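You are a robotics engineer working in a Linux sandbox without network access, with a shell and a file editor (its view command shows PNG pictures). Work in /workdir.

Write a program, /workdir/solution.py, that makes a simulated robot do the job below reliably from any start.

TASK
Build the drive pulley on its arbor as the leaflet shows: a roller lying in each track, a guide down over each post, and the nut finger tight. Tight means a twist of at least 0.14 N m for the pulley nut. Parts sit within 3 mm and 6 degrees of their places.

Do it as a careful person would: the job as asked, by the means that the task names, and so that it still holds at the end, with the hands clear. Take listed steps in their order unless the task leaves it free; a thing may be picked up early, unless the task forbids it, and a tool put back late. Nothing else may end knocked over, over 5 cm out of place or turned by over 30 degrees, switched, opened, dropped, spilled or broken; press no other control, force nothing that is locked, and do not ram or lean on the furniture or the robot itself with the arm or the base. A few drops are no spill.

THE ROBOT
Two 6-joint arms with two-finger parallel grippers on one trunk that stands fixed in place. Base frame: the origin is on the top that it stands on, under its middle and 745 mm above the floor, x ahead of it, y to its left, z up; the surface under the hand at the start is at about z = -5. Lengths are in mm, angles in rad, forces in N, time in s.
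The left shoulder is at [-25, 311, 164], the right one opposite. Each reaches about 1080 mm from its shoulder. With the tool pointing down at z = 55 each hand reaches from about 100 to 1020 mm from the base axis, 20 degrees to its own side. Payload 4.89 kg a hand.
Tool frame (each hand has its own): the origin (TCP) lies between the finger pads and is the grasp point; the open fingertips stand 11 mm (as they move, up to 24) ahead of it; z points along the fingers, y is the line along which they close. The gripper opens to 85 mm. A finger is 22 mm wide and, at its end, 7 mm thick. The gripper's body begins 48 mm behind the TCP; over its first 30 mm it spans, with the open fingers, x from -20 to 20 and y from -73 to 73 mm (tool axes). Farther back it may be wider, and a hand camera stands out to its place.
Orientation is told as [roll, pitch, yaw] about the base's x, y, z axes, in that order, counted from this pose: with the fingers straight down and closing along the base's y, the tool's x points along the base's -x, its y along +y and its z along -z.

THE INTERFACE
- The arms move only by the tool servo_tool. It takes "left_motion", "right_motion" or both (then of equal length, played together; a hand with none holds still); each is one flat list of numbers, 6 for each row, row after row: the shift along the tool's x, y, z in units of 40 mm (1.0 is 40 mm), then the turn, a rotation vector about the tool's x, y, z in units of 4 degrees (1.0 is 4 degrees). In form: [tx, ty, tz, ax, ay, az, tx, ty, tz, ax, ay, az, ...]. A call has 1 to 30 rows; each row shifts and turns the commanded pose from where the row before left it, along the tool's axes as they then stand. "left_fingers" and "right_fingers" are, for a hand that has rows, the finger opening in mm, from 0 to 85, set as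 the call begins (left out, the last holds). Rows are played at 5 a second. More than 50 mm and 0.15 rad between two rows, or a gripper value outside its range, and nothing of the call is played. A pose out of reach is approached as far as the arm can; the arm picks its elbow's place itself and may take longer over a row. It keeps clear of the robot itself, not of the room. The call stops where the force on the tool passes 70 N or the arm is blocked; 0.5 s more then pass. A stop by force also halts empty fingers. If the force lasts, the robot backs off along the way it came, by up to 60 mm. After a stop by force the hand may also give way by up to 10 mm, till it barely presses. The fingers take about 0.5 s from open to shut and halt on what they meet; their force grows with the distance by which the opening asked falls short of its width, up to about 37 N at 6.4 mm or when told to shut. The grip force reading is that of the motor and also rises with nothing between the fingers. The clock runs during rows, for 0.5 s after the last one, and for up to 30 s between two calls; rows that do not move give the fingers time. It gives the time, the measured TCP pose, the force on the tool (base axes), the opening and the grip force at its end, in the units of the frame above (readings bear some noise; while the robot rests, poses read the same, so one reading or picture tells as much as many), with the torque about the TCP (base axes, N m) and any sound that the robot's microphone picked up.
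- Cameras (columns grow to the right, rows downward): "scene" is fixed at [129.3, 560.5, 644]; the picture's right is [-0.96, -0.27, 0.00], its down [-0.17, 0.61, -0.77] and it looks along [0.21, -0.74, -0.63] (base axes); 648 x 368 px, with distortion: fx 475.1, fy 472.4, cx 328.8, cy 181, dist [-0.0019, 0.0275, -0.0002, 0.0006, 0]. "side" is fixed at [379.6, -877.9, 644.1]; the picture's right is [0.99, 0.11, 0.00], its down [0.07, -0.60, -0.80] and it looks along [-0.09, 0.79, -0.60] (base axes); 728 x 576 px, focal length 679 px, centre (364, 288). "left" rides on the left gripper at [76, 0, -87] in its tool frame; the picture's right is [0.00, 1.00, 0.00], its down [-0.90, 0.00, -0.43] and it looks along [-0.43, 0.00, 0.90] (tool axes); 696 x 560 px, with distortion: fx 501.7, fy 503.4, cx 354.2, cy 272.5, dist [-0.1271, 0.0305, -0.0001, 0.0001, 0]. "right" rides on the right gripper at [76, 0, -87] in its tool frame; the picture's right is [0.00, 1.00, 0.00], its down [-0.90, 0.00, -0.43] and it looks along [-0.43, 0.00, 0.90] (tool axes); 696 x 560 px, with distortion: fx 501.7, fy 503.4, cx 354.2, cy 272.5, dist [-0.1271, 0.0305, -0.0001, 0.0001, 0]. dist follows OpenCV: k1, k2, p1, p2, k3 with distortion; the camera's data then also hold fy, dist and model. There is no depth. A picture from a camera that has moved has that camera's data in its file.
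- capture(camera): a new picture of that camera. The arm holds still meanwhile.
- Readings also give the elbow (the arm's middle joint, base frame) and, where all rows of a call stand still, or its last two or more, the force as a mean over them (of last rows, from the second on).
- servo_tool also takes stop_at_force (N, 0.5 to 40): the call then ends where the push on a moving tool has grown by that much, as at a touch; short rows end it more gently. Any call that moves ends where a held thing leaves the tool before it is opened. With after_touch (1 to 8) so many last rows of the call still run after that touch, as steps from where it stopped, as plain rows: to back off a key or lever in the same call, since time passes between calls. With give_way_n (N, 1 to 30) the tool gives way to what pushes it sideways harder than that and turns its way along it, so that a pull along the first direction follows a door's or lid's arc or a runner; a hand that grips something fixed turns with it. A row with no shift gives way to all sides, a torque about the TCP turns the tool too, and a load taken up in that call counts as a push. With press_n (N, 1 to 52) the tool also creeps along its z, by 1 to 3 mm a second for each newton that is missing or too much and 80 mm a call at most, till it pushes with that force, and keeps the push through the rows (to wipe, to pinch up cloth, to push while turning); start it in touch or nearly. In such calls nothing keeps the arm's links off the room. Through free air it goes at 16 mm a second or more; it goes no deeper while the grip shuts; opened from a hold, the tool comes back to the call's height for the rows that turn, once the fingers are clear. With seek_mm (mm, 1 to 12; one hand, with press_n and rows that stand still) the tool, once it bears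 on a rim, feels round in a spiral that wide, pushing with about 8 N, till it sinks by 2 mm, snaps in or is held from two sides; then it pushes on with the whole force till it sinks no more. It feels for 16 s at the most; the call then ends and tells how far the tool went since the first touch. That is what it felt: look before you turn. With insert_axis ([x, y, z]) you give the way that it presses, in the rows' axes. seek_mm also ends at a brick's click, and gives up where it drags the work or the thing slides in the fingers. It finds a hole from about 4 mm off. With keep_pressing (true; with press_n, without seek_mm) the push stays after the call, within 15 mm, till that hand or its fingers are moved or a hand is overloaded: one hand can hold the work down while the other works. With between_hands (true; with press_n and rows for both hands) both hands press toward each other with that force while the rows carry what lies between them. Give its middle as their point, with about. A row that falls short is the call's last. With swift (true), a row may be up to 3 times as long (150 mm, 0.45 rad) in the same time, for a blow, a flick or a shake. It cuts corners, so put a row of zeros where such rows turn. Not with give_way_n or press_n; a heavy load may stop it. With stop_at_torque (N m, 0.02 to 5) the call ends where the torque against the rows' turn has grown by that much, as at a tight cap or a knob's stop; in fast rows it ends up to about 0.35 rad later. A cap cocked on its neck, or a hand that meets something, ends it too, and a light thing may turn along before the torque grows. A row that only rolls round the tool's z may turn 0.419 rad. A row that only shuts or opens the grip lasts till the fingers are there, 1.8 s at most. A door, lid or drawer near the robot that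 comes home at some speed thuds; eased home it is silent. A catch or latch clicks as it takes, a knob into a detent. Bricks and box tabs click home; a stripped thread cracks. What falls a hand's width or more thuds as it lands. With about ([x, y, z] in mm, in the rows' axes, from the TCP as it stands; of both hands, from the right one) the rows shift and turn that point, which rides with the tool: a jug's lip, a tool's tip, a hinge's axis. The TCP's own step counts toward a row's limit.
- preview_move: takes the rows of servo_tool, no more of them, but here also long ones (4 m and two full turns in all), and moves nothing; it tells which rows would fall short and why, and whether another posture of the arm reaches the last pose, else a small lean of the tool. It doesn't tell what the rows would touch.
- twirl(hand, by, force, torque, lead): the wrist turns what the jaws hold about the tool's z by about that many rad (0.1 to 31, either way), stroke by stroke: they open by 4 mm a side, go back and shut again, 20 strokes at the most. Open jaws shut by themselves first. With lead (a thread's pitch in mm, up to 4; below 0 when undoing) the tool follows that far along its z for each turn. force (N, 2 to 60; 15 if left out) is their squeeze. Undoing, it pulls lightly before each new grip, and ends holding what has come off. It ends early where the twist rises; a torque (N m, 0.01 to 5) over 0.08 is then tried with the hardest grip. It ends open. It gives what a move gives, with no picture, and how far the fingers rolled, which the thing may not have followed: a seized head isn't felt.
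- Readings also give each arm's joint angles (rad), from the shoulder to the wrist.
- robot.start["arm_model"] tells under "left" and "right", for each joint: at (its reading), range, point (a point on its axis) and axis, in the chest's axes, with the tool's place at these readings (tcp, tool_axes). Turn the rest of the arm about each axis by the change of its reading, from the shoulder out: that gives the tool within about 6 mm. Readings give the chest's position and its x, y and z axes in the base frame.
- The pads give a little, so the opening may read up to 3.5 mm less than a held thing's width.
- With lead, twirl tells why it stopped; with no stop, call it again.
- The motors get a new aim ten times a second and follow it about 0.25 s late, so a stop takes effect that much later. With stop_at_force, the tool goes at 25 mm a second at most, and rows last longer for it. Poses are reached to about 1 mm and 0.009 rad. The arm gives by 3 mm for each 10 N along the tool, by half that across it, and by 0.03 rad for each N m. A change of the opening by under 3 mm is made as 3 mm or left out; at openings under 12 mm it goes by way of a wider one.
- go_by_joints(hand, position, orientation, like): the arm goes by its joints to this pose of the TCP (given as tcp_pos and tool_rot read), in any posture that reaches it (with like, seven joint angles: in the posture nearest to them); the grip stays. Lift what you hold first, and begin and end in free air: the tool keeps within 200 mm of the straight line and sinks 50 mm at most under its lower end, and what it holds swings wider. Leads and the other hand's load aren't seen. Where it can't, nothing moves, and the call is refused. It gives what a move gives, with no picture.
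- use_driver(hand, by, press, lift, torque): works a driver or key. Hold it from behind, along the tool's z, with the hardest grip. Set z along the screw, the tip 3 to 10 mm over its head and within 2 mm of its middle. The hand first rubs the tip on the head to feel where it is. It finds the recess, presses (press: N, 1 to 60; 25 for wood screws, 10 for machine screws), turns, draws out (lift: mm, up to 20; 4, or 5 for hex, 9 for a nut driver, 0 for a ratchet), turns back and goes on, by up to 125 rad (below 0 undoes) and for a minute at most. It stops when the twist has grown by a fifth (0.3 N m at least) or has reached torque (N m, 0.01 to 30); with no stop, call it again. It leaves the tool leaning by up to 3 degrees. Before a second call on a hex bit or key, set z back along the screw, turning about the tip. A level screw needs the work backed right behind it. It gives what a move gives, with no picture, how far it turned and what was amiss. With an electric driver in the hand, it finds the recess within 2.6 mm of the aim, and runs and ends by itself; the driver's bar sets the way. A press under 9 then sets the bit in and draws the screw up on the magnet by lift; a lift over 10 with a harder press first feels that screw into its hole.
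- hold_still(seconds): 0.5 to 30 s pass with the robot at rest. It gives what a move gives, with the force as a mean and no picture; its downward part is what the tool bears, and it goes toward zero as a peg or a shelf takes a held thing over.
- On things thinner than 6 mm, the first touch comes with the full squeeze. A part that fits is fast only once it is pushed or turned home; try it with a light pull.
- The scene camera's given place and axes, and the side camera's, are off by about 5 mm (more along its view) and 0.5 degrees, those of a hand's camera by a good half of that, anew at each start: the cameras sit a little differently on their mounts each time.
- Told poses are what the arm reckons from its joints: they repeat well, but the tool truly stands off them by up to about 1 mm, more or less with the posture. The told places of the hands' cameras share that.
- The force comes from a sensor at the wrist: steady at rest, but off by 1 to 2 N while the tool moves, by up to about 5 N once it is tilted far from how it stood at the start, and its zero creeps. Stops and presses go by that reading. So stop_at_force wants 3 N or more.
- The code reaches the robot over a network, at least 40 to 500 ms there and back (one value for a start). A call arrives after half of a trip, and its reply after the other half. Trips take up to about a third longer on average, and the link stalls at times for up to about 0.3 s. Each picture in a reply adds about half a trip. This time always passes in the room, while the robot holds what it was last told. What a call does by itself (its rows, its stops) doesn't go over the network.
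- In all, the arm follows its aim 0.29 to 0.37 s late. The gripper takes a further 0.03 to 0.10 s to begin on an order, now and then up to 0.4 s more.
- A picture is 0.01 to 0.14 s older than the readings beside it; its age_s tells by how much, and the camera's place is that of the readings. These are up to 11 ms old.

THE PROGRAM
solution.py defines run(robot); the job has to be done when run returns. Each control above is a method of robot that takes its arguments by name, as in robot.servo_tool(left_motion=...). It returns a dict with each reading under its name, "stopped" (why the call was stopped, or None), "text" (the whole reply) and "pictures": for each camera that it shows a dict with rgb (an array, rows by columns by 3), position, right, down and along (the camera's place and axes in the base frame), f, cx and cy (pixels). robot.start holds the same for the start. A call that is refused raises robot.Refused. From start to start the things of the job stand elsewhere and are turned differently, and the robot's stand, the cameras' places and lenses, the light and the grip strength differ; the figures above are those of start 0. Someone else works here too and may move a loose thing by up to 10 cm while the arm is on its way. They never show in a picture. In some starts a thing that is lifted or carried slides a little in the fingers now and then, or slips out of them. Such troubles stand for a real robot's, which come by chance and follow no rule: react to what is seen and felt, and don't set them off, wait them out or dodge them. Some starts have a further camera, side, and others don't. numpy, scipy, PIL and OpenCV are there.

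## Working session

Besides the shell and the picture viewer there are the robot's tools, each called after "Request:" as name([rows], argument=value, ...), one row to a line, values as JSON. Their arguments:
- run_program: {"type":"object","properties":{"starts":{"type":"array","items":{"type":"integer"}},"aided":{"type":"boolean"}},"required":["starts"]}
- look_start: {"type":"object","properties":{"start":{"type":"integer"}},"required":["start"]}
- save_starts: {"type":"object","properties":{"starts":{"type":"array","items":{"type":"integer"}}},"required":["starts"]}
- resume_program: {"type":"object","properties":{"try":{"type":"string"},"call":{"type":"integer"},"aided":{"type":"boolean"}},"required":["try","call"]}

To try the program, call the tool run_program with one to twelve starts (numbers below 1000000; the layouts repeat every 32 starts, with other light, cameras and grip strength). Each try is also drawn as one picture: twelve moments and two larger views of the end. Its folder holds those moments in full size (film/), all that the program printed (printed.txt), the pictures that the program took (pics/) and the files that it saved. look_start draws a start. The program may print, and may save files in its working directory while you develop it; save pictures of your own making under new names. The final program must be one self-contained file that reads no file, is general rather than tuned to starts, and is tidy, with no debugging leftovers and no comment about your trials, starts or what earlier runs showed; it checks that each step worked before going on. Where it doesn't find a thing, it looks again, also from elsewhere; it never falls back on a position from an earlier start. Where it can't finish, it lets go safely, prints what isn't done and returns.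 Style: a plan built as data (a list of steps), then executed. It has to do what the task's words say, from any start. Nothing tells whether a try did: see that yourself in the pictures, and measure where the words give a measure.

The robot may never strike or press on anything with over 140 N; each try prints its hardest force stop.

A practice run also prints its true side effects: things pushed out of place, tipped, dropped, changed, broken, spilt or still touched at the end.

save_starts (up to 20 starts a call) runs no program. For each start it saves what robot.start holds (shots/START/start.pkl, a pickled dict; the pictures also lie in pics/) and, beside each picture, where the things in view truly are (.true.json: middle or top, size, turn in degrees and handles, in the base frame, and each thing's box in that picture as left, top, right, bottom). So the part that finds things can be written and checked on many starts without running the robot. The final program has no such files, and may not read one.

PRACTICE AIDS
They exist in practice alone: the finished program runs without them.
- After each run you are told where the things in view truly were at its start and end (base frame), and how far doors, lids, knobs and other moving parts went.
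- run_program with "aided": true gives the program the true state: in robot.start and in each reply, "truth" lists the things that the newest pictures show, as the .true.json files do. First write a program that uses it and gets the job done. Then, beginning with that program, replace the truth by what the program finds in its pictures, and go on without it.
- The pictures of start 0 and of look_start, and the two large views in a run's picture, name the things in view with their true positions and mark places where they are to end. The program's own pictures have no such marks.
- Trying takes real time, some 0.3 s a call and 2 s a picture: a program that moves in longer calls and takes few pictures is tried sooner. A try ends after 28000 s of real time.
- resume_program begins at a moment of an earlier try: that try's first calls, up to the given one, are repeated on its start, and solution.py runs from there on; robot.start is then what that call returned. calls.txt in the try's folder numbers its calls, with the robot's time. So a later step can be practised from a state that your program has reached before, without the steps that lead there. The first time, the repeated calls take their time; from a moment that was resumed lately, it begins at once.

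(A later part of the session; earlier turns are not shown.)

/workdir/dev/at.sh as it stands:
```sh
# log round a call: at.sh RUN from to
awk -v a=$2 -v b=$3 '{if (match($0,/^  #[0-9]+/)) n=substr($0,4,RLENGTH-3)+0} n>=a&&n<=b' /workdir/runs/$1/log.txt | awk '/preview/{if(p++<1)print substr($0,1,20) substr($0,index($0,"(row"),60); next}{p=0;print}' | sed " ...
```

```bash
cd /workdir; cat src/70_hands.py
```

```text
# ---------------------------------------------------------------- picking and placing

@dataclass
class Grip:
    """How the fingers take a kind of part, in its own frame."""
    closings: list       # (direction, width) in which it is held to be fitted
    tips: np.ndarray     # the point down to which the fingertips then reach
    others: list = field(default_factory=list)    # further closings, good for moving it on the table
    reversible: bool = True
    stances: tuple = ((0, 0),)    # leans of the hand, each with how far aside it then stands; to either side
    down: tuple = (0, 0, -1)


def around(count, width, phase=0.0):
    return [(np.r_[way, 0], width) for way in circle(1, count, phase=phase)]


def endwise(width):
    return [(Z, width), (-Z, width)]


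GRIPS = {
    SPACER: Grip(around(24, 38), -2.5 * Z, stances=((0, 0), (0, 6.5))),
    BUSH: Grip(around(24, 22), 0 * Z, endwise(34.4)),
    HALF: Grip(around(6, 35, PI / 6), 17.55 * Z, reversible=False, stances=((0.55, 6),)),    # corners into the tracks
    ROLLER: Grip(endwise(17), 4 * Y - 3.3 * X, around(24, 20), down=(1, 0, 0)),
    PLATE: Grip(around(12, 26.6), 4.2 * Z, reversible=False),
    GUIDE: Grip(around(2, 20, PI / 2), 2 * Z, around(2, 16), reversible=False),
    WASHER: Grip(around(24, 28), -4 * Z, stances=((0, 0), (0, 6.5))),
    NUT: Grip(around(6, 19), -2.8 * Z, around(6, 21, PI / 6) + endwise(12)),
}
# Upright fingers would ride over a ring that lies flat, so their corners feel their way down beside it.
GRIPS_BY_FEEL = {ring: Grip(GRIPS[ring].closings, 2.5 * Z, stances=((0.35, 8.5), (0.65, 7.5))) for ring in RINGS}
TILTS = (0, *np.outer((0.2, 0.4, 0.65, 0.8, 0.95, 1.13), (-1, 1)).flat)
HOVER = 50.0
TOUCH = 5.0


@dataclass
class Grasp:
    arm: Arm
    frame: np.ndarray    # of the tool, in the thing's frame
    width: float
    cost: float
    hold: np.ndarray     # the thing's frame in the tool's, once its symmetry has been made use of
    down: np.ndarray     # the side of the thing, so held, on which it can be set down
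    fitting: bool        # whether it can go onto the arbor so
    by_feel: bool = False
    opening: float = WIDE_OPEN


def pinch(closing, approach, width, tips):
    """The tool's frame with the middle of its fingertips at a point."""
    return pose(tips - approach * fingertip(width), np.array([np.cross(closing, approach), closing, approach]).T)


def backed_off(tool, distance):
    return shifted(tool, -distance * tool[:3, 2])


def tilted_approaches(thing, closing, tilts):
    """Directions across a closing, in the thing's frame, tilted from the steepest."""
    down = -thing.frame[2, :3]
    if abs(down @ closing) > 0.72:
        return []
    return [turn(closing * tilt) @ unit(down - closing * (down @ closing)) for tilt in tilts]


def slant(thing, direction):
    """The angle between straight down and a direction in the thing's frame."""
    return np.arccos(np.clip(-thing.frame[2, :3] @ direction, -1, 1))


def fitting_grasps(arm, thing, by_feel):
    """The grasps in which a part can go onto the arbor."""
    grip = (GRIPS_BY_FEEL if by_feel else GRIPS)[thing.kind]
    straight, guises = np.array(grip.down, float), [pose(), pose(axes=turn(PI * X))][:1 + grip.reversible]
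    if thing.kind is ROLLER:
        rolls = [spun(heading(way)) for way in tilted_approaches(thing, Z, np.arange(-3, 4) * 0.25)]
        guises = [roll @ guise for roll in rolls for guise in guises]
    stances = sorted({(side * lean, side * aside) for lean, aside in grip.stances for side in (1, -1)})
    for guise, (closing, width), (lean, aside) in itertools.product(guises, grip.closings, stances):
        tips = grip.tips + aside * np.cross(closing, straight) - 11 * abs(np.sin(lean)) * straight
        tool = pinch(closing, turn(closing * lean) @ straight, width, tips)
        if slant(thing, (guise @ tool)[:3, 2]) < 0.85:
            cost = 4 * slant(thing, guise[:3, :3] @ straight) + (2 * abs(lean) or 0.6 * abs(aside))
            yield Grasp(arm, guise @ tool, width, cost, inverse(tool), straight, True, by_feel)


def shifting_grasps(arm, thing):
    """The grasps in which a part can be set down on a free spot, turned nearer to the way it is fitted."""
    grip = GRIPS[thing.kind]
    for closing, width in grip.closings + grip.others if thing.kind.topples else []:
        for approach in tilted_approaches(thing, closing, TILTS):
            if thing.kind is ROLLER:
                sides = [(unit(approach * [1, 1, 0]), 0)] if abs(approach[2]) < 0.95 else []
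            else:
                sides = [(-Z, 0), (Z, 0)][:1 + grip.reversible]
            if thing.kind is GUIDE:
                sides += [(side, 12) for side, _ in around(4, 0)]
            across = np.cross(closing, approach)
            flat_sided = thing.kind is GUIDE or max(abs(closing[2]), abs(across[2])) > 0.9
            asides = (0, -3.3, 3.3, -6.5, 6.5, -11.5, 11.5)[:7 if flat_sided else 5]
            for down, still_to_do in sides + [(unit(np.cross(closing, np.cross(closing, thing.frame[2, :3]))), 24)]:
                last_tilt = np.arccos(np.clip(down @ approach, -1, 1))
                if last_tilt > (1.2 if still_to_do == 24 else 1.0) or abs(down @ closing) > 0.1:
                    continue
                cost = (10 + still_to_do + 3 * slant(thing, approach) ** 2 + 3 * last_tilt ** 2
                        + 10 * abs(thing.frame[2, :3] @ closing))
                for depth, aside in itertools.product((4.5, 1.5, -1.0), asides):
                    tool = pinch(closing, approach, width, depth * approach + aside * across)
                    yield Grasp(arm, tool, width, cost + 0.2 * (4.5 - depth) ** 2 + 0.6 * abs(aside), inverse(tool),
                                down, False)


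def standing_on(kind, down, place):
    """A frame in which a thing stands at a place with a direction of its own pointing down."""
    axes = Rotation.align_vectors([-Z], [down])[0].as_matrix()
    return pose(place - Z * (kind.hull @ axes[2]).min(), axes)


class Hands(Bench):
    """Takes parts up and sets them down."""

    def grasps(self, thing, goals):
        """Yields the grasps for which there is room, here and in one of the thing's goals, the best first."""
        grasps = [grasp for arm in self.calibrated
                  for grasp in (*fitting_grasps(arm, thing, self.off_its_rail(thing)), *shifting_grasps(arm, thing))]
        tried = [tool for tool in self.tried if length(carry_points(tool, 22 * Z) - thing.place) < thing.kind.radius]
        for grasp in grasps:
            arm, tool = grasp.arm, thing.frame @ grasp.frame
            grasp.cost += 0.25 * abs(arm.posture(tool)[5] - arm.posture(arm.tool)[5]) + 1.0 * (arm is not self.active)
            grasp.cost += sum(4.0 for other in tried if np.linalg.norm((other - tool)[:3, :3]) < 0.6)
        grasps.sort(key=lambda grasp: grasp.cost)
        ready = []
        for grasp in grasps:
            while ready and ready[0].cost < grasp.cost:
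                yield ready.pop(0)
            if (not grasp.fitting or not goals or self.leads_to(grasp, goals)) and self.size_up(grasp, thing):
                ready = sorted(ready + [grasp], key=lambda grasp: grasp.cost)
        yield from ready

    def leads_to(self, grasp, goals):
        """Tells whether a goal is within reach; adds to the cost if the camera would not be over the pulley there."""
        tools = np.array(goals[::1 + len(goals) // 12]) @ inverse(grasp.hold)
        rooms = [self.robot_room(grasp.arm, tools @ spun(slack), grasp.width + 10) for slack in (-0.12, 0.12)]
        grasp.cost += 1.5 * (len(goals) == 1 and self.off_axis(carry_points(tools[0], CAMERA_PLACE)) > 80)
        return np.minimum(*rooms).max() > 5

    def size_up(self, grasp, thing, least_gap=0.2):
        """Tells whether there is room for a grasp; chooses its opening, and adds to its cost where it is tight."""
        arm, tool = grasp.arm, thing.frame @ grasp.frame
        if self.gap_to_things(arm, tool[None], grasp.width, ignore=[thing]) < least_gap:
            return False
        way = np.array([backed_off(tool, back) for back in (0, 3, 7, 12, 20, 32, HOVER)])
        room = self.robot_room(arm, way[[0, -1]], grasp.width + 14).min()
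        last = standing_on(thing.kind, grasp.down, Z * self.table) @ grasp.frame
        fall = 0.0 if grasp.fitting else max(0.0, 0.7 - self.gap_to_things(arm, last[None], grasp.width, self.things)[0])
        if room < 0 or fall > 4:
            return False
        lifted = np.array([shifted(step, Z * max(0.0, 3 - self.gap_to_things(arm, way[:1], grasp.width, self.things)[0]))
                           for step in way])
        choices = []
        for spare in (14, 9, 5):
            if self.gap_to_things(arm, way, grasp.width + spare, ignore=[thing]).min() > least_gap:
                gap = self.gap_to_things(arm, lifted, grasp.width + spare, ignore=[thing]).min()
                choices.append((min(gap, 2.8, spare / 2 - 1) + 0.02 * spare, spare))
        if not choices:
            return False
        ease, spare = max(choices)
        sight = np.linspace(thing.place, carry_points(way[-1], CAMERA_PLACE), 30)[2:]
        hidden = any(other.distance(sight).min() < 8 for other in self.neighbours(thing))
        grasp.opening = grasp.width + spare
        grasp.cost += 1.5 * (3.1 - ease + fall) + 10 * max(0.0, 1.2 - ease) + 0.1 * max(0.0, 15 - room) + 2 * hidden
        return bool(self.stands_for(arm, way[[0, -1]], grasp.opening))

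    def off_its_rail(self, thing):
        return thing.kind in RINGS and (abs(thing.foot - self.table - RAIL_TOP) > 5 or abs(thing.frame[2, 2]) < 0.99)

    def settled(self, thing):
        """The thing, stood square if it nearly is."""
        up = thing.frame[2, :3]
        squares = [X, Y, Z, -X, -Y, -Z] + ([unit(up * [1, 1, 0])] if thing.kind.folds == 0 else [])
        square = max(squares, key=lambda way: way @ up)
        if square @ up > np.cos(0.1):
            thing.frame = thing.frame @ pose(axes=turn(np.cross(square, up)))
        return thing

    def examine(self, thing, views):
        """Measures a thing in several pictures. Tells whether they bear it out."""
        others = self.neighbours(thing)
        found = locate(thing, views, others, self.table)
        if found.score > FAIR_MATCH:
            thing.frame = fit(self.settled(found), views, UPRIGHT, 1, others).frame
        return found.score > FAIR_MATCH

    def reach_for(self, thing, views, goals):
        """Hovers over a thing and measures it from there. Gives the grasp, or None if there is none."""
        if thing.kind in self.astray:
            aside = self.look_at(thing.place, 0.8 * NEAR, unlike=[views[0].eye])
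            views = views + [aside] if aside else views
            if not self.examine(thing, views):
                return None
        self.follow_boards(thing.place, views)
        for _ in range(3):
            self.settled(thing)
            for grasp in itertools.islice(self.grasps(thing, goals), 40):
                tool = thing.frame @ grasp.frame
                if self.travel(grasp.arm, backed_off(tool, HOVER), [tool], grasp.opening):
                    break
            else:
                return None
            self.tried.append(tool)
            views = views + [self.snap(grasp.arm)]
            if not self.examine(thing, views):
                return None
            if (grasp.by_feel == self.off_its_rail(thing) and self.size_up(grasp, thing, -0.6)
                    and self.accepts(grasp.arm, [thing.frame @ grasp.frame])):
                return grasp
        return None

    def take(self, thing, grasp):
        arm, tool = grasp.arm, thing.frame @ grasp.frame
        above = backed_off(tool, 30)
        self.move(arm, line(arm.tool, above, 12) + [above], grasp.opening)
        if self.advance(arm, tool, tool[:3, 2]) > 1.5:
            self.withdraw(arm)
            raise Setback(f"the fingers met something on their way to the {thing.kind.name}")
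        if grasp.by_feel:
            self.advance(arm, shifted(tool, -8.5 * Z))
        self.set_fingers(arm, grasp.width - 7)
        if not -4.5 < arm.opening - grasp.width < 1.5:
            self.let_go(arm, grasp.opening)
            raise Setback(f"the fingers missed the {thing.kind.name}")
        self.things.remove(thing)
        arm.load = Thing(thing.kind, pose(local_points(arm.tool, thing.place) * [1, 0, 1], grasp.hold[:3, :3]))
        arm.grasp, grasp.width = grasp, arm.opening
        up, back = line(arm.tool, shifted(arm.tool, 30 * Z), 10), line(arm.tool, backed_off(arm.tool, HOVER), 10)
        gaps = [self.gap_to_things(arm, np.array(way), arm.opening).min() for way in (up, back)]
        self.play(arm, back if gaps[0] < min(1, gaps[1] - 2) else up)
        self.check_hold(arm)

    def advance(self, arm, goal, way=-Z, force=TOUCH, slow=7.0):
        """Goes to a pose along a line, slowly at the end, unless something is felt. Gives the distance left."""
        distance = way @ (goal - arm.tool)[:3, 3]
        marks = [*np.arange(distance - 2.5, slow + 1, -5), *np.arange(2.3, min(slow, distance - 1), 1.3)[::-1]]
        self.play(arm, [shifted(goal, -mark * way) for mark in marks + [0, 0]], stop_at_force=force)
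        return way @ (goal - arm.tool)[:3, 3]

    def withdraw(self, arm, distance=HOVER, way=None):
        way = -arm.aim[:3, 2] if way is None else way
        self.move(arm, [shifted(arm.aim, back * way) for back in [3, *np.arange(10, distance - 3, 14), distance, distance]])

    def let_go(self, arm, opening, distance=HOVER, way=None):
        arm.load = None
        self.set_fingers(arm, opening)
        self.withdraw(arm, distance, way)

    def check_hold(self, arm):
        if not arm.holds:
            raise Setback(f"the {arm.load.kind.name} slipped out of the fingers")

    def lose(self, thing):
        self.astray[thing.kind] = np.r_[thing.place[:2], self.table]

    def free_hands(self):
        """Sets down what is held, or notes that it fell."""
        for arm in self.arms:
            if arm.holds:
                self.set_down(arm)
            elif arm.load:
                self.lose(arm.held)
                self.let_go(arm, arm.opening, 60, Z)

    def measure_hold(self, arm):
        """Measures how the load sits in the fingers. Gives the picture."""
        self.check_hold(arm)
        view = self.snap(arm)
        closing, held = arm.tool[:3, 1], arm.held
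        sag, reaches = (1.5, (5, 2)) if held.kind is PLATE else (0.02, (2,))    # only a broad outline shows its height
        freedoms = np.diag([3, 0.5, sag, 0.001, 0.001, 0.1]) @ np.kron(np.eye(2), [np.cross(closing, Z), closing, Z])
        for reach in reaches:
            held = fit(held, [view], freedoms, reach)
        arm.load.frame = inverse(arm.tool) @ held.frame
        return view

    def free_spots(self, kind, near):
        spots = np.array([self.beside_arbor(x, y) for x, y, _ in grid(range(-120, 150, 30), range(-330, 331, 30), [0])])
        room = np.min([thing.distance(spots + 5 * Z) for thing in self.things] + [length(spots) - 150]
                      + [length((spots - arm.base)[:, :2]) - 200 for arm in self.arms]
                      + [self.off_axis(spots) - 80], axis=0) - kind.radius
        return [spots[k] for k in np.argsort(0.05 * length(spots - near) - np.minimum(room, 70))[:12] if room[k] > 15]

    @staticmethod
    def is_bare(spot, view, load):
        """Whether a picture shows nothing but the mat round a spot."""
        pixels = view.project(spot + grid(range(-24, 25, 3), range(-24, 25, 3), [0]))
        shown = view.at(view.open & ~view.silhouette([load]), pixels)
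        return np.sum(view.at(view.colours["mat"], pixels[shown]) < 0.15) < 12

    def set_down(self, arm):
        """Sets the load down on a free spot of the table."""
        kind, down, opening = arm.load.kind, arm.grasp.down, arm.grasp.width + 12
        for spot in self.free_spots(kind, arm.held.place):
            rests = [nudged(standing_on(kind, down, spot), np.r_[0, 0, 0, Z * k * PI / 8]) for k in range(16)]
            rest = self.carry(arm, rests, HOVER, opening)
            if rest is not None and self.is_bare(spot, self.measure_hold(arm), arm.held):
                tool = rest @ inverse(arm.load.frame)
                self.move(arm, line(arm.tool, shifted(tool, 24 * Z), 15))
                self.advance(arm, shifted(tool, -3.5 * Z), force=4.0, slow=9)
                self.things.append(Thing(kind, arm.held.frame, 1.0))
                self.let_go(arm, opening)
                return
        raise Setback(f"there is no free spot for the {kind.name}")

    def carry(self, arm, frames, height, opening, ignore=()):
        """Brings the load to a height above the handiest of some frames, and gives that, or None."""
        tools = np.array(frames) @ inverse(arm.load.frame)
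        raised = pose(Z * height) @ tools
        room = np.minimum(self.robot_room(arm, tools, opening), self.robot_room(arm, raised, opening))
        gaps = np.min([self.gap_to_things(arm, pose(10 * Z) @ tools @ pose(-back * Z), opening, ignore)
                       for back in np.linspace(0, HOVER, 4)], axis=0)
        spins = arm.posture(tools)[:, 5]
        cost = 0.3 * abs(spins - arm.posture(arm.tool)[5]) + 0.4 * abs(spins) - 0.05 * np.clip(room, 0, 30)
        for k in np.argsort(cost):
            if room[k] > 0 and gaps[k] > 6 and self.travel(arm, raised[k], [tools[k], backed_off(tools[k], HOVER)]):
                return frames[k]
        self.edge_out(arm)
        return None
```

```bash
cd /workdir; cat src/80_job.py
```

```text
# ---------------------------------------------------------------- the job

ATTEMPTS = 8
NUT_TORQUE = 0.25
PLATE_PLAY = 0.11    # how far the plate can turn against the posts until a guide ties it to them
PRESSES = {HALF: (HUB_TOP, 28, (38, 52, 52)), GUIDE: (8.5, 12.5, (12, 25))}    # height, opening, forces
PECKED = (HALF, ROLLER, GUIDE)    # rubbing these would wrest them from the fingers or turn the pulley along
PECKS = [(0, 0.9), (0, -0.9), (1.1, 0), (-1.1, 0), (0, 1.8), (0, -1.8), (2.3, 0), (-2.3, 0)]


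@dataclass(eq=False)
class Seat:
    """Where a part belongs, and how it gets there."""
    kind: Kind
    host: Kind                    # what it is lined up with
    frame: np.ndarray             # in the host's frame
    turns: int = 24               # how many ways round the upright it may sit
    release: tuple = (-3, 4.5)    # between which heights above the seat it may be let go
    push: float = TOUCH           # the force that it may take to get it that far
    spread: float = 10.0          # how far the fingers may open there
    finish: object = None         # what takes it home from there
    signs: tuple = (0.35, 0.28)   # how well its edges and its colour show, at the least, once it sits

    @property
    def on_shaft(self):
        return not self.frame[:2, 3].any()


class Builder(Hands):
    """Puts the pulley together."""

    @property
    def stack(self):
        return [thing for thing in self.things if thing.seat or thing.kind is ARBOR]

    def seat_frames(self, seat):
        frame = self.one(seat.host).frame @ seat.frame
        if seat.on_shaft:
            frame[:2, 3] = self.one(ARBOR).place[:2]
        return [nudged(frame, np.r_[0, 0, 0, Z * k * 2 * PI / seat.turns]) for k in range(seat.turns)]

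    def nearest_seat(self, seat, thing):
        return min(self.seat_frames(seat), key=lambda frame: np.linalg.norm((frame - thing.frame)[:3, :3]))

    def perform(self, action, *arguments):
        """Carries a step out, beginning afresh after each setback."""
        used = self.shyness = 0
        while True:
            try:
                self.free_hands()
                return action(self, *arguments)
            except Setback as setback:
                used += setback.gravity
                if used >= ATTEMPTS:
                    raise

    def make_room(self):
        """Moves aside the small parts that the pulley half would cover or hem in."""
        for _ in range(10):
            arm = self.take_one(self.round_arbor(ROLLER, GUIDE, NUT))
            if not arm:
                return
            self.set_down(arm)

    def mount(self, seat):
        part = self.found_in(seat) or self.place(self.fetch(seat), seat)
        if seat.finish:
            seat.finish(self, part)
        if not any(self.sits(part, view) for view in self.views_of(part)):
            self.things.remove(part)
            self.lose(part)
            raise Setback(f"the {seat.kind.name} does not sit as it should")

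    def found_in(self, seat):
        """The part that an earlier attempt left in a seat, or that fell into it, or None."""
        for thing in self.stack:
            if thing.seat is seat:
                return thing
        if seat.kind not in self.astray:
            return None
        part = Thing(seat.kind, self.seat_frames(seat)[0], seat=seat)
        for half, _ in self.round_arbor(HALF) if seat.kind is HALF else []:
            if self.off_axis(half.place) < (6 if half.foot < self.table + 63 else 1.5):    # it grips the bush
                half.frame, half.seat = pose(part.place, half.frame[:3, :3]), seat
                return half
            break
        if all(self.sits(part, view) for view in self.views_of(part, at_hand=False)):
            self.things = [thing for thing in self.things if thing not in self.loose(seat.kind) or not thing.overlaps(part)]
            self.things.append(part)
            return part
        return None

    def take_one(self, finds, goals=()):
        """Takes up the first of the finds that can be grasped. Gives the arm, or None."""
        for thing, view in finds:
            grasp = self.reach_for(thing, [view], goals)
            if grasp:
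                self.take(thing, grasp)
                return grasp.arm
        return None

    def fetch(self, seat):
        """Takes up a part the way it is to be fitted, if need be after turning it on the table. Gives the arm."""
        for _ in range(4):
            arm = self.take_one(self.anywhere(seat.kind), self.seat_frames(seat))
            if not arm:
                raise Setback(f"no {seat.kind.name} was found within reach", ATTEMPTS / 2)
            if arm.grasp.fitting:
                return arm
            self.set_down(arm)
        raise Setback(f"the {seat.kind.name} could not be brought the right way up")

    def views_of(self, part, at_hand=True):
        """Yields pictures of a part on the arbor, from the hand as it stands and then from other sides."""
        views = [self.snap(self.active)] if at_hand else []
        yield from views
        for _ in range(2):
            view = self.look_at(part.place, 0.8 * NEAR, unlike=[view.eye for view in views] + [part.place + Z])
            if not view:
                raise Setback(f"the seat of the {part.kind.name} cannot be seen")
            views.append(view)
            yield view

    def sits(self, part, view):
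        """Whether a picture shows a part in its seat."""
        self.measure_stack(view)
        others, seat = self.neighbours(part), self.nearest_seat(part.seat, part)
        found = fit(Thing(part.kind, seat), [view], 0.3 * ON_LEVEL, 2, others)
        offset = inverse(seat) @ found.frame
        askew = length(turn_of(offset[:3, :3]) * [1, 1, part.kind in (PLATE, GUIDE)])
        seen, (edges, standing_out) = evidence(found, view, others), part.seat.signs
        return (seen.edges > edges and seen.standing_out > standing_out and seen.in_sight > 0.3
                and length(offset[:3, 3]) < 2.8 and askew < 0.12)

    def measure_stack(self, view, load=()):
        """Brings what is known of the arbor, and of the pulley that is free to turn on it, up to date."""
        pulley = [thing for thing in self.stack if thing.kind in (HALF, ROLLER, PLATE, GUIDE)]
        self.refit((ARBOR,), view, load, 1.5, 0)
        if not pulley:
            return
        self.refit(LARGE_PARTS, view, load, 3.5, 0)
        for part in pulley[1:]:
            part.frame = pose(part.place, self.nearest_seat(part.seat, part)[:3, :3])
        loose = [part for part in pulley if part.kind in LARGE_PARTS and pulley[-1].kind is PLATE]
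        for parts, span in [(pulley, PI / 3)] + [([part], PLATE_PLAY) for part in loose]:
            spin = likeliest_spin(parts, span, view, pulley, load)
            for part in parts:
                part.frame = spin @ part.frame
        for reach in (2, 1.2):
            self.refit(LARGE_PARTS, view, load, reach, 0.04)

    def refit(self, kinds, view, load, reach, spin):
        """Fits these kinds in the stack to a picture; the small parts go along."""
        for thing in self.stack:
            if thing.kind in kinds:
                freedoms = ON_LEVEL * [0.1, 0.1, 0, 0, 0, spin]
                thing.frame = fit(thing, [view], freedoms, reach, self.neighbours(thing) + list(load)).frame
            elif thing.kind in SMALL_PARTS:
                thing.frame = self.nearest_seat(thing.seat, thing)

    def place(self, arm, seat):
        """Brings the load into its seat and lets go of it, unless it is to be screwed on. Gives the part."""
        frames, opening = self.seat_frames(seat), arm.grasp.width + seat.spread
        drop = self.table + ARBOR_TIP + 16 - Thing(seat.kind, frames[0]).foot
        if all(self.carry(arm, frames, drop, opening, self.stack) is None for _ in range(2)):
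            raise Setback(f"there is no way to bring the {seat.kind.name} to its seat")
        self.measure_stack(self.measure_hold(arm), [arm.held])
        part = Thing(seat.kind, self.nearest_seat(seat, arm.held), seat=seat)
        goal = part.frame @ inverse(arm.load.frame)
        self.move(arm, line(arm.tool, shifted(goal, (drop - 3) * Z)))
        down = self.sink(arm, goal, seat) or (self.peck if seat.kind in PECKED else self.wriggle)(arm, goal, seat)
        if not down and seat.kind is not HALF:    # the half would take the bush along if it were lifted
            self.withdraw(arm, goal[2, 3] + drop - arm.tool[2, 3], Z)
            raise Setback(f"the {seat.kind.name} would not go down")
        self.things.append(part)
        if seat.kind is NUT:
            arm.load = None
        else:
            self.let_go(arm, opening, goal[2, 3] + drop + 4 - arm.tool[2, 3], Z)
        return part

    def sink(self, arm, goal, seat):
        """Lowers the load till it bears on something. Tells whether it got deep enough."""
        self.advance(arm, shifted(goal, seat.release[0] * Z), force=seat.push, slow=200 if seat.on_shaft else 24)
        self.check_hold(arm)
        return arm.tool[2, 3] < goal[2, 3] + seat.release[1]

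    def wriggle(self, arm, goal, seat):
        """Feels round for the way on, wherever a ring catches on the shaft."""
        for _ in range(4):
            self.play(arm, [arm.aim] * 3, press_n=10, seek_mm=3, insert_axis=(-arm.aim[2, :3]).tolist())
            arm.reckon_aim_pressed()
            if self.sink(arm, pose([*arm.tool[:2, 3], goal[2, 3]], goal[:3, :3]), seat):
                return True
        return False

    def peck(self, arm, goal, seat):
        """Lifts the load and tries a little to each side."""
        for across, along in PECKS:
            aside = shifted(goal, across * np.cross(goal[:3, 1], Z) + along * goal[:3, 1])
            self.move(arm, [shifted(arm.aim, 5 * Z), shifted(aside, (arm.tool[2, 3] + 4 - goal[2, 3]) * Z)])
            if self.sink(arm, aside, seat):
                return True
        return False

    def come_over(self, part, height, opening):
        """Brings a hand over a part on the arbor, upright. Gives the arm, and the pose in which its fingertips
        are at a height above the part's origin."""
        tools = [pinch(part.frame[:3, :3] @ closing, -Z, opening, part.place + height * Z)
                 for closing, _ in GRIPS[part.kind].closings]
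        for arm in sorted(self.calibrated, key=lambda arm: arm is not self.active):
            for tool in sorted(tools, key=lambda tool: -tool[:3, 1] @ arm.tool[:3, 1]):
                above = pose([*tool[:2, 3], self.table + ARBOR_TIP + 45], tool[:3, :3])
                if self.robot_room(arm, np.array([above, tool]), opening).min() > 0 and self.travel(arm, above, [tool], opening):
                    return arm, tool
        raise Setback(f"no hand can get over the {part.kind.name}")

    def rise(self, arm):
        self.withdraw(arm, self.table + ARBOR_TIP + 50 - arm.aim[2, 3], Z)

    def press_home(self, part):
        """Feels how high a part sits, and pushes it down with a fingertip on either side of what it slides on."""
        top, opening, forces = PRESSES[part.kind]
        arm, tool = self.come_over(part, top, opening)
        proud = self.advance(arm, shifted(tool, -2 * Z), slow=part.seat.release[1] + 5) - 2
        for force in forces:
            if proud < 1:
                break
            self.play(arm, [arm.aim] * 28, press_n=force)
            arm.reckon_aim_pressed()
            proud = arm.tool[2, 3] - tool[2, 3]
            if arm.opening > opening + 2.5:
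                self.set_fingers(arm, opening + 20)
                self.rise(arm)
                raise Setback(f"the fingertips slid off the {part.kind.name}")
        self.rise(arm)
        if proud > 2.4:
            raise Setback(f"the {part.kind.name} would not go home", 2)

    def square_up(self, plate):
        """Turns the plate by its hub if the posts don't stand in the middle of its notches."""
        for _ in range(2):
            self.measure_stack(self.snap(self.active))
            twist = turn_of(self.nearest_seat(plate.seat, plate)[:3, :3] @ plate.frame[:3, :3].T)
            if length(twist) < 0.03:
                return
            arm, tool = self.come_over(plate, GRIPS[PLATE].tips[2], 37)
            if self.advance(arm, tool) < 1.5:
                self.set_fingers(arm, 20)
                self.move(arm, [nudged(tool, np.r_[0, 0, 0, twist])] * 2)
                self.set_fingers(arm, 37)
            self.rise(arm)

    def tighten(self, nut):
        """Turns the nut till it has stood the twist twice running, and is down on the washer."""
        arm, level, firm = self.active, nut.place[2] + GRIPS[NUT].tips[2] + fingertip(19), 0
        if arm.tool[2, 3] > level + 25 or self.off_axis(arm.tool[:3, 3]) > 5:
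            arm, tool = self.come_over(nut, GRIPS[NUT].tips[2] + 4, 32)
            self.advance(arm, tool)
        for _ in range(7):
            reply = self.note(self.robot.twirl(hand=arm.name, by=12, torque=NUT_TORQUE, lead=THREAD_PITCH))
            arm.aim, proud = arm.tool, arm.tool[2, 3] - level
            firm = firm + 1 if "torque asked for" in (reply["stopped"] or "") else 0
            if firm == 2 or proud < -6:
                break
        self.let_go(arm, 32, 60, Z)
        if firm < 2 or proud > 5:
            raise Setback("the nut did not come tight on the washer")

    def clear_away(self):
        """Raises both hands, and makes sure that all that shows of the pulley still sits as it should."""
        view = self.look_at(self.one(NUT).place, NEAR, unlike=[self.one(NUT).place + Z])
        for part in self.stack:
            if part.kind in (PLATE, GUIDE, NUT) and not (view and self.sits(part, view)):
                if not any(self.sits(part, other) for other in self.views_of(part, at_hand=False)):
                    raise Setback(f"the {part.kind.name} no longer sits as it should", ATTEMPTS)

    def give_up(self):
        """Sets down what is held: on a free spot, or else straight below the hand."""
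        try:
            self.perform(Builder.free_hands)
        except Setback:
            for arm in self.arms:
                if arm.holds:
                    self.advance(arm, shifted(arm.tool, (self.table - arm.held.foot) * Z))
                    self.set_fingers(arm, arm.opening + 12)
                    self.play(arm, line(arm.tool, backed_off(arm.tool, HOVER), 14))


def on_half(angle, radius, height, axes=None):
    return spun(angle) @ pose([radius, 0, height], axes)


PLAN = [
    ("find the arbor", Builder.find_arbor),
    ("find the leaflet's stand", Builder.find_surroundings),
    ("calibrate the hand cameras", Builder.calibrate),
    ("look the table over", Builder.survey),
    ("make room round the arbor", Builder.make_room),
    ("put the spacer ring on the arbor", Builder.mount, Seat(SPACER, ARBOR, pose(31.8 * Z), release=(-4, 9))),
    ("put the bush on the spacer ring", Builder.mount, Seat(BUSH, ARBOR, pose(50.5 * Z), release=(-4, 9), signs=(0.19, -1))),
    ("press the pulley half onto the bush", Builder.mount,
     Seat(HALF, ARBOR, pose(33.3 * Z), release=(24, 33), push=12, finish=Builder.press_home)),
    *[(f"lay a roller in track {k + 1}", Builder.mount,
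       Seat(ROLLER, HALF, on_half((k + 0.5) * PI / 3, 29, TRACK_FLOOR + 10, turn(Z * PI / 2) @ turn(ON_SIDE)),
            turns=1, release=(5.5, 7.5), push=4, spread=3)) for k in range(6)],
    ("put the ramp plate on", Builder.mount, Seat(PLATE, HALF, pose(34.5 * Z), turns=3, finish=Builder.square_up)),
    *[(f"push a guide down over post {k + 1}", Builder.mount,
       Seat(GUIDE, HALF, on_half(k * 2 * PI / 3, 41.5, 36.8), turns=1, release=(-3, 3), push=7,
            finish=Builder.press_home)) for k in range(3)],
    ("put the washer on", Builder.mount, Seat(WASHER, ARBOR, pose(81.3 * Z), release=(-4, 7))),
    ("screw the nut on finger tight", Builder.mount,
     Seat(NUT, ARBOR, pose(88.6 * Z), release=(6, 17), finish=Builder.tighten)),
    ("clear the hands away and check the pulley", Builder.clear_away),
]


def run(robot):
    builder = Builder(robot)
    for number, (words, *step) in enumerate(PLAN):
        try:
            builder.perform(*step)
        except Setback as setback:
            print(f"Could not {words}: {setback}.")
            builder.give_up()
            print("Not done: " + "; ".join(words for words, *_ in PLAN[number:]) + ".")
            return
    print("The pulley is built.")
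```

```bash
cd /workdir/dev; sh at.sh 037_start75 165 195 200; ls ../runs/037_start75 | head -20; cat hooks.py
```

```text
  #165 right 7 {'right': 85.0} [320.1, -156.2, 142.3] F [-0.2, -0.7, -0.3] o 85.0  
  view 37 right fetch
 > study bush[ 289 -171    3]0.87 guide[ 339 -237    1]0.86 washer[ 420 -287    9]0.83 roller[ 314 -350    2]0.83 nut[ 444 -168   -2]0.75 roller[163 -64   2]0.73
  #168 right 30  [-138.1, -766.9, 325.1] F [0.0, 0.5, -0.1] o 85.0  
  #169 right 5  [-253.7, -674.4, 351.6] F [0.0, 0.0, -0.4] o 85.0  
  #171 left 30 {'left': 36.0} [408.9, -85.9, 86.0] F [-1.7, 1.8, -0.9] o 36.0  
  #172 left 7 {'left': 36.0} [282.1, -216.4, 56.5] F [-1.8, 1.0, -1.3] o 36.0  
  view 38 left reach_for
 > locate steel bush [ 289.45 -170.99    4.14] up [-1.    0.    0.01] 0.73
 > reach_for steel bush [ 289.43 -171.07    4.2 ] moved [0.3  0.08 1.09] [ 0.  -0.   0.4] foot 1.1 m 0.73 ('left', (18.8), 36, array([0., 0., 1.]))
  #175 left 3 {'left': 36.0} [284.8, -201.2, 43.1] F [-2.1, 0.7, -1.1] o 36.0  
  #176 left 10 {'saf': 5.0} [288.3, -181.1, 22.4] F [-2.2, 0.8, -0.9] o 36.0  
  #177 left 3 {'left': 15.0} [288.3, -181.1, 22.4] F [-2.5, 0.6, -1.1] o 21.7  
  #178 left 3  [288.2, -181.0, 52.1] F [-2.0, 1.3, -2.0] o 21.7  
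 > take
  #180 left 16  [306.8, -397.6, 69.7] F [1.5, 0.4, 0.3] o 21.7  
  view 39 left measure_hold
 > measure_hold [ 0.34  0.03 -0.33] [0.2 0.  0.2]
  #182 left 2  [306.7, -398.6, 43.8] F [1.3, -0.3, 0.5] o 21.7  
  #183 left 12 {'saf': 4.0} [307.7, -401.5, 26.7] F [1.6, 0.0, -0.2] o 21.7  {'the left forearm leant on something, up to 56 N': '', 'hardest press of base, trunk or arm so far': '56 N'}
  #184 left 3 {'left': 33.7} [307.7, -402.2, 27.2] F [1.7, -0.4, 0.8] o 33.9  {'the left forearm leant on something, up to 64 N': '', 'hardest press of base, trunk or arm so far': '64 N'}
  #185 left 6  [307.2, -401.8, 27.6] F [1.7, -0.3, 0.8] o 33.9  3 : the arm was blocked (forearm on something outside) {'the left forearm leant on something, up to 75 N': '', 'hardest press of base, t
! #185 v39 set_down:  3 : the arm was blocked (forearm on something outside); the comm
 > found_in False
  #187 left 19 {'left': 85.0} [342.0, -402.4, 155.5] F [0.1, 0.2, 0.7] o 85.0  {'hardest press of base, trunk or arm so far': '73 N', 'stops so far': 1}
  view 40 left fetch
 > study bush[ 315 -419    9]0.96 roller[ 314 -348    2]0.80
  #190 left 7 {'left': 36.0} [315.3, -419.4, 82.9] F [0.1, 0.9, 0.3] o 36.4  {'hardest press of base, trunk or arm so far': '73 N', 'stops so far': 1}
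  view 41 left reach_for
 > locate steel bush [ 315.08 -419.51   10.25] up [0.02 0.01 1.  ] 0.81
 > reach_for steel bush [ 314.86 -419.59   10.19] moved [-0.27 -0.43  0.96] [ 0.5  1.  -1.6] foot 0.9 m 0.81 ('left', (0.1), 36, True)
  #193 left 3 {'left': 36.0} [315.3, -419.3, 63.8] F [-0.1, 0.5, 0.4] o 36.4  {'hardest press of base, trunk or arm so far': '73 N', 'stops so far': 1}
  #194 left 10 {'saf': 5.0} [315.3, -419.9, 33.4] F [-0.1, 0.5, 0.5] o 36.4  {'hardest press of base, trunk or arm so far': '73 N', 'stops so far': 1}
  #195 left 3 {'left': 15.0} [315.3, -419.9, 33.6] F [0.1, 0.3, 0.6] o 22.0  {'hardest press of base, trunk or arm so far': '73 N', 'stops so far': 1}
calls.txt
film
film.png
log.txt
pics
printed.txt
solution.py
v001.pkl
v002.pkl
v003.pkl
v004.pkl
v005.pkl
v006.pkl
v007.pkl
v008.pkl
v009.pkl
v010.pkl
v011.pkl
v012.pkl
v013.pkl


# ======== development hooks
import pickle, time, traceback
np.set_printoptions(suppress=True, precision=2, linewidth=170)
import builtins
LOG = open('log.txt', 'w')
def print(*a):
    builtins.print(*a, file=LOG, flush=True)
    if not str(a[0]).startswith(' '): builtins.print(*a)
DEV = {'n': 0, 'tag': '', 'truth': None, 'm': (0, 0, 0), 'drops': {}}
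DROP = 0.0
_init = View.__init__
def _vinit(self, picture, arm, bodies):
    _init(self, picture, arm, bodies)
    DEV['n'] += 1; self.n = DEV['n']
    d = {k: v for k, v in picture.items() if k != 'rgb'}
    pickle.dump(dict(picture=d, arm=arm.name, tool=arm.tool, opening=arm.opening, mount=arm.mount, bodies=bodies, truth=DEV['truth'],
                     png=cv2.imencode('.png', self.rgb)[1], tag=DEV['tag'], load=arm.load and (arm.load.kind.name, arm.load.frame),
                     things=[(t.kind.name, t.frame, bool(t.seat)) for t in DEV['rig'].things], table=DEV['rig'].table), open('v%03d.pkl' % DEV['n'], 'wb'))
    print('  view', DEV['n'], arm.name, DEV['tag'], 'eye', self.eye.round())
View.__init__ = _vinit
class Spy:
    def __init__(s, robot): s.r = robot; s.start = robot.start; s.Refused = robot.Refused; s.calls = 0
    def __getattr__(s, name):
        def call(**kw):
            h = 'left' if 'left_motion' in kw else 'right'; arm = [a for a in DEV['rig'].arms if a.name == h][0]; rows = kw.get(h + '_motion', [])
            stage = sum(bool(t.seat) for t in DEV['rig'].things)
            if DROP and name == 'servo_tool' and arm.load and DEV['tag'] == 'place' and len(rows) > 36 and len(kw) == 1 and stage not in DEV['drops'] and DEV['drops'].setdefault(stage, np.random.rand() < {ROLLER: 0.2 * DROP, WASHER: 0.8, SPACER: 0.5, PLATE: 0}.get(arm.load.kind, DROP)):
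                n = len(rows) // 6; k = np.random.randint(max(1, n - 14), n - 3); m, f = h + '_motion', h + '_fingers'
                s.r.servo_tool(**{m: rows[:6 * k]}); r = s.r.servo_tool(**{m: rows[6 * k:6 * k + 18], f: arm.opening + 8})
                r = s.r.servo_tool(**{m: [0.] * 18, f: arm.opening - 7}); s.calls += 2; r['stopped'] = 'TEST DROP %s at r %.0f' % (arm.load.kind.name, DEV['rig'].off_axis(np.array(r[h + '_tcp_pos'])))
            elif DROP and name == 'servo_tool' and arm.load and DEV['tag'] == 'sink' and -stage - 1 not in DEV['drops'] and DEV['drops'].setdefault(-stage - 1, np.random.rand() < {HALF: 0.5, PLATE: 0.3, NUT: 0.5}.get(arm.load.kind, 0)):
                k = np.random.randint(1, min(24, len(rows) // 6 - 14)); m, f = h + '_motion', h + '_fingers'
                s.r.servo_tool(**{m: rows[:6 * k]}); r = s.r.servo_tool(**{m: [0.] * 18, f: arm.opening + 8})
                r = s.r.servo_tool(**{m: rows_through(arm.aim, [shifted(arm.aim, 25 * Z)] * 3)})
                r = s.r.servo_tool(**{m: [0.] * 18, f: arm.opening - 7}); s.calls += 3; r['stopped'] = 'TEST DROP'; print('! HOVER DROP', arm.load.kind.name, k)
            else: r = getattr(s.r, name)(**kw)
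            s.calls += 1
            if name == 'capture': DEV['truth'] = r.get('truth')
            elif name == 'preview_move':
                for k in r:
                    if 'short' in k: print('  #%d preview' % s.calls, k, str(r[k])[:150])
            else:
                h = kw.get('hand') or ('left' if 'left_motion' in kw else 'right')
                known = ('left_', 'right_', 'chest', 'clock', 'text', 'pictures', 'stopped', 'truth', 'left joints', 'right joints')
                print('  #%d' % s.calls, name, h, len(kw.get(h + '_motion', [])) // 6, {k: v for k, v in kw.items() if 'motion' not in k and k not in ('hand', 'insert_axis')} or '', r[h + '_tcp_pos'], 'F', r[h + '_force'], *(['T', r[h + '_ft_torque']] if DEV.get('T') else []), 'o', r[h + '_opening'], 't', r['clock'],
                      (r['stopped'] or '').replace('the force on the tool changed by as much as was asked','TOUCH').split('; the commanded')[0][:200], {k: v for k, v in r.items() if not k.startswith(known)} or '')
            return r
        return call
_rinit = Rig.__init__
def _riginit(self, robot):
    DEV['rig'] = self; _rinit(self, Spy(robot))
Rig.__init__ = _riginit
def rv(F): return np.degrees(turn_of(F[:3,:3])).round(1)
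def wrap(cls, name, after=None, before=None):
    f = getattr(cls, name)
    def g(self, *a, **k):
        old = DEV['tag']; DEV['tag'] = name; t = time.process_time(); b = before(self, *a, **k) if before else None
        try: r = f(self, *a, **k)
        except Setback as e:
            if not hasattr(e, 'told'): e.told = 1; print('! #%d v%d %s: %s' % (self.robot.calls, DEV['n'], name, str(e)[:90]))
            raise
        finally: DEV['tag'] = old
        try: print(' >', name, 'cpu %.1f' % (time.process_time() - t), *(after(self, r, b, *a, **k) if after else ()))
        except Exception as e: print(' hook error', name, e)
        return r
    setattr(cls, name, g)
    for i, s in enumerate(PLAN):
        if s[1] is f: PLAN[i] = (s[0], g, *s[2:])
def tl(ts): return ['%s%s%.2f' % (t.kind.name.split()[-1 if t.kind not in (ROLLER, SPACER) else -2], t.place.round().astype(int), t.score) for t in ts]
wrap(Bench, 'find_arbor'); wrap(Bench, 'find_surroundings')
wrap(Bench, 'calibrate', lambda s, r, b: [s.one(ARBOR).place, {a.name: a.mount * [1, 1, 1, 57, 57, 57] for a in s.calibrated}])
wrap(Bench, 'survey', lambda s, r, b: tl(s.things))
wrap(Bench, 'study', lambda s, r, b, v: tl(r))
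wrap(Hands, 'reach_for', lambda s, r, b, t, v, g: [t.kind.name, t.place, 'moved', t.place - b[:3, 3], rv(t.frame @ inverse(b)), 'foot %.1f m %.2f' % (t.foot - s.table, DEV['m'][0]), r and (r.arm.name, round(r.cost, 1), r.opening, r.fitting or r.down)], lambda s, t, v, g: t.frame.copy())
wrap(Hands, 'take'); wrap(Hands, 'set_down')
wrap(Hands, 'measure_hold', lambda s, r, b, a: [a.load.place - b[:3, 3], rv(a.load.frame @ inverse(b))], lambda s, a: a.load.frame.copy())
wrap(Builder, 'measure_stack', lambda s, r, b, *a: ['%s %s %s' % (t.kind.name, t.place - F[:3, 3], rv(t.frame @ inverse(F))[2]) for t, F in b if t.frame is not F and t.kind.radius > 50], lambda s, *a: [(t, t.frame) for t in s.things])
wrap(Builder, 'sink', lambda s, r, b, arm, goal, *a: [r, 'off goal', arm.tool[:3, 3] - goal[:3, 3]])
wrap(Builder, 'sits', lambda s, r, b, part, v: [part.kind.name, r, 'm %.2f' % DEV['m'][0], 'c %.2f' % DEV['m'][2], 'off', DEV['m'][1] - part.place])
_mh = Hands.measure_hold
def mh(s, a):
    v = _mh(s, a)
    if DROP and a.load.kind is PLATE and np.random.rand() < 0.6: a.load.frame = a.load.frame @ spun(np.random.choice([-0.07, 0.07])); print('! TEST TWIST')
    return v
Hands.measure_hold = mh
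wrap(Builder, 'square_up'); wrap(Builder, 'come_over'); wrap(Builder, 'found_in', lambda s, r, b, seat: [bool(r)])
wrap(Builder, 'make_room'); wrap(Builder, 'clear_away')
_evidence = evidence
def evidence(thing, *a):
    r = _evidence(thing, *a); DEV['m'] = r.edges, thing.place, r.standing_out; return r
_locate = locate
def locate(thing, *a):
    r = _locate(thing, *a); DEV['m'] = r.score, r.place; print(' > locate', r.kind.name, r.place, 'up', r.frame[2, :3], '%.2f' % r.score); return r
wrap(Builder, 'place'); wrap(Builder, 'fetch'); wrap(Builder, 'mount', lambda s, r, b, seat: [seat.kind.name, '=' * 30])
_run = run
def run(robot):
    t = time.process_time(); w = time.time()
    try: _run(robot)
    except Exception: print('CRASH', traceback.format_exc()[-120:]); print(' ', traceback.format_exc())
    print('wall %.0f cpu %.0f views %d calls %d' % (time.time() - w, time.process_time() - t, DEV['n'], DEV['rig'].robot.calls))
```

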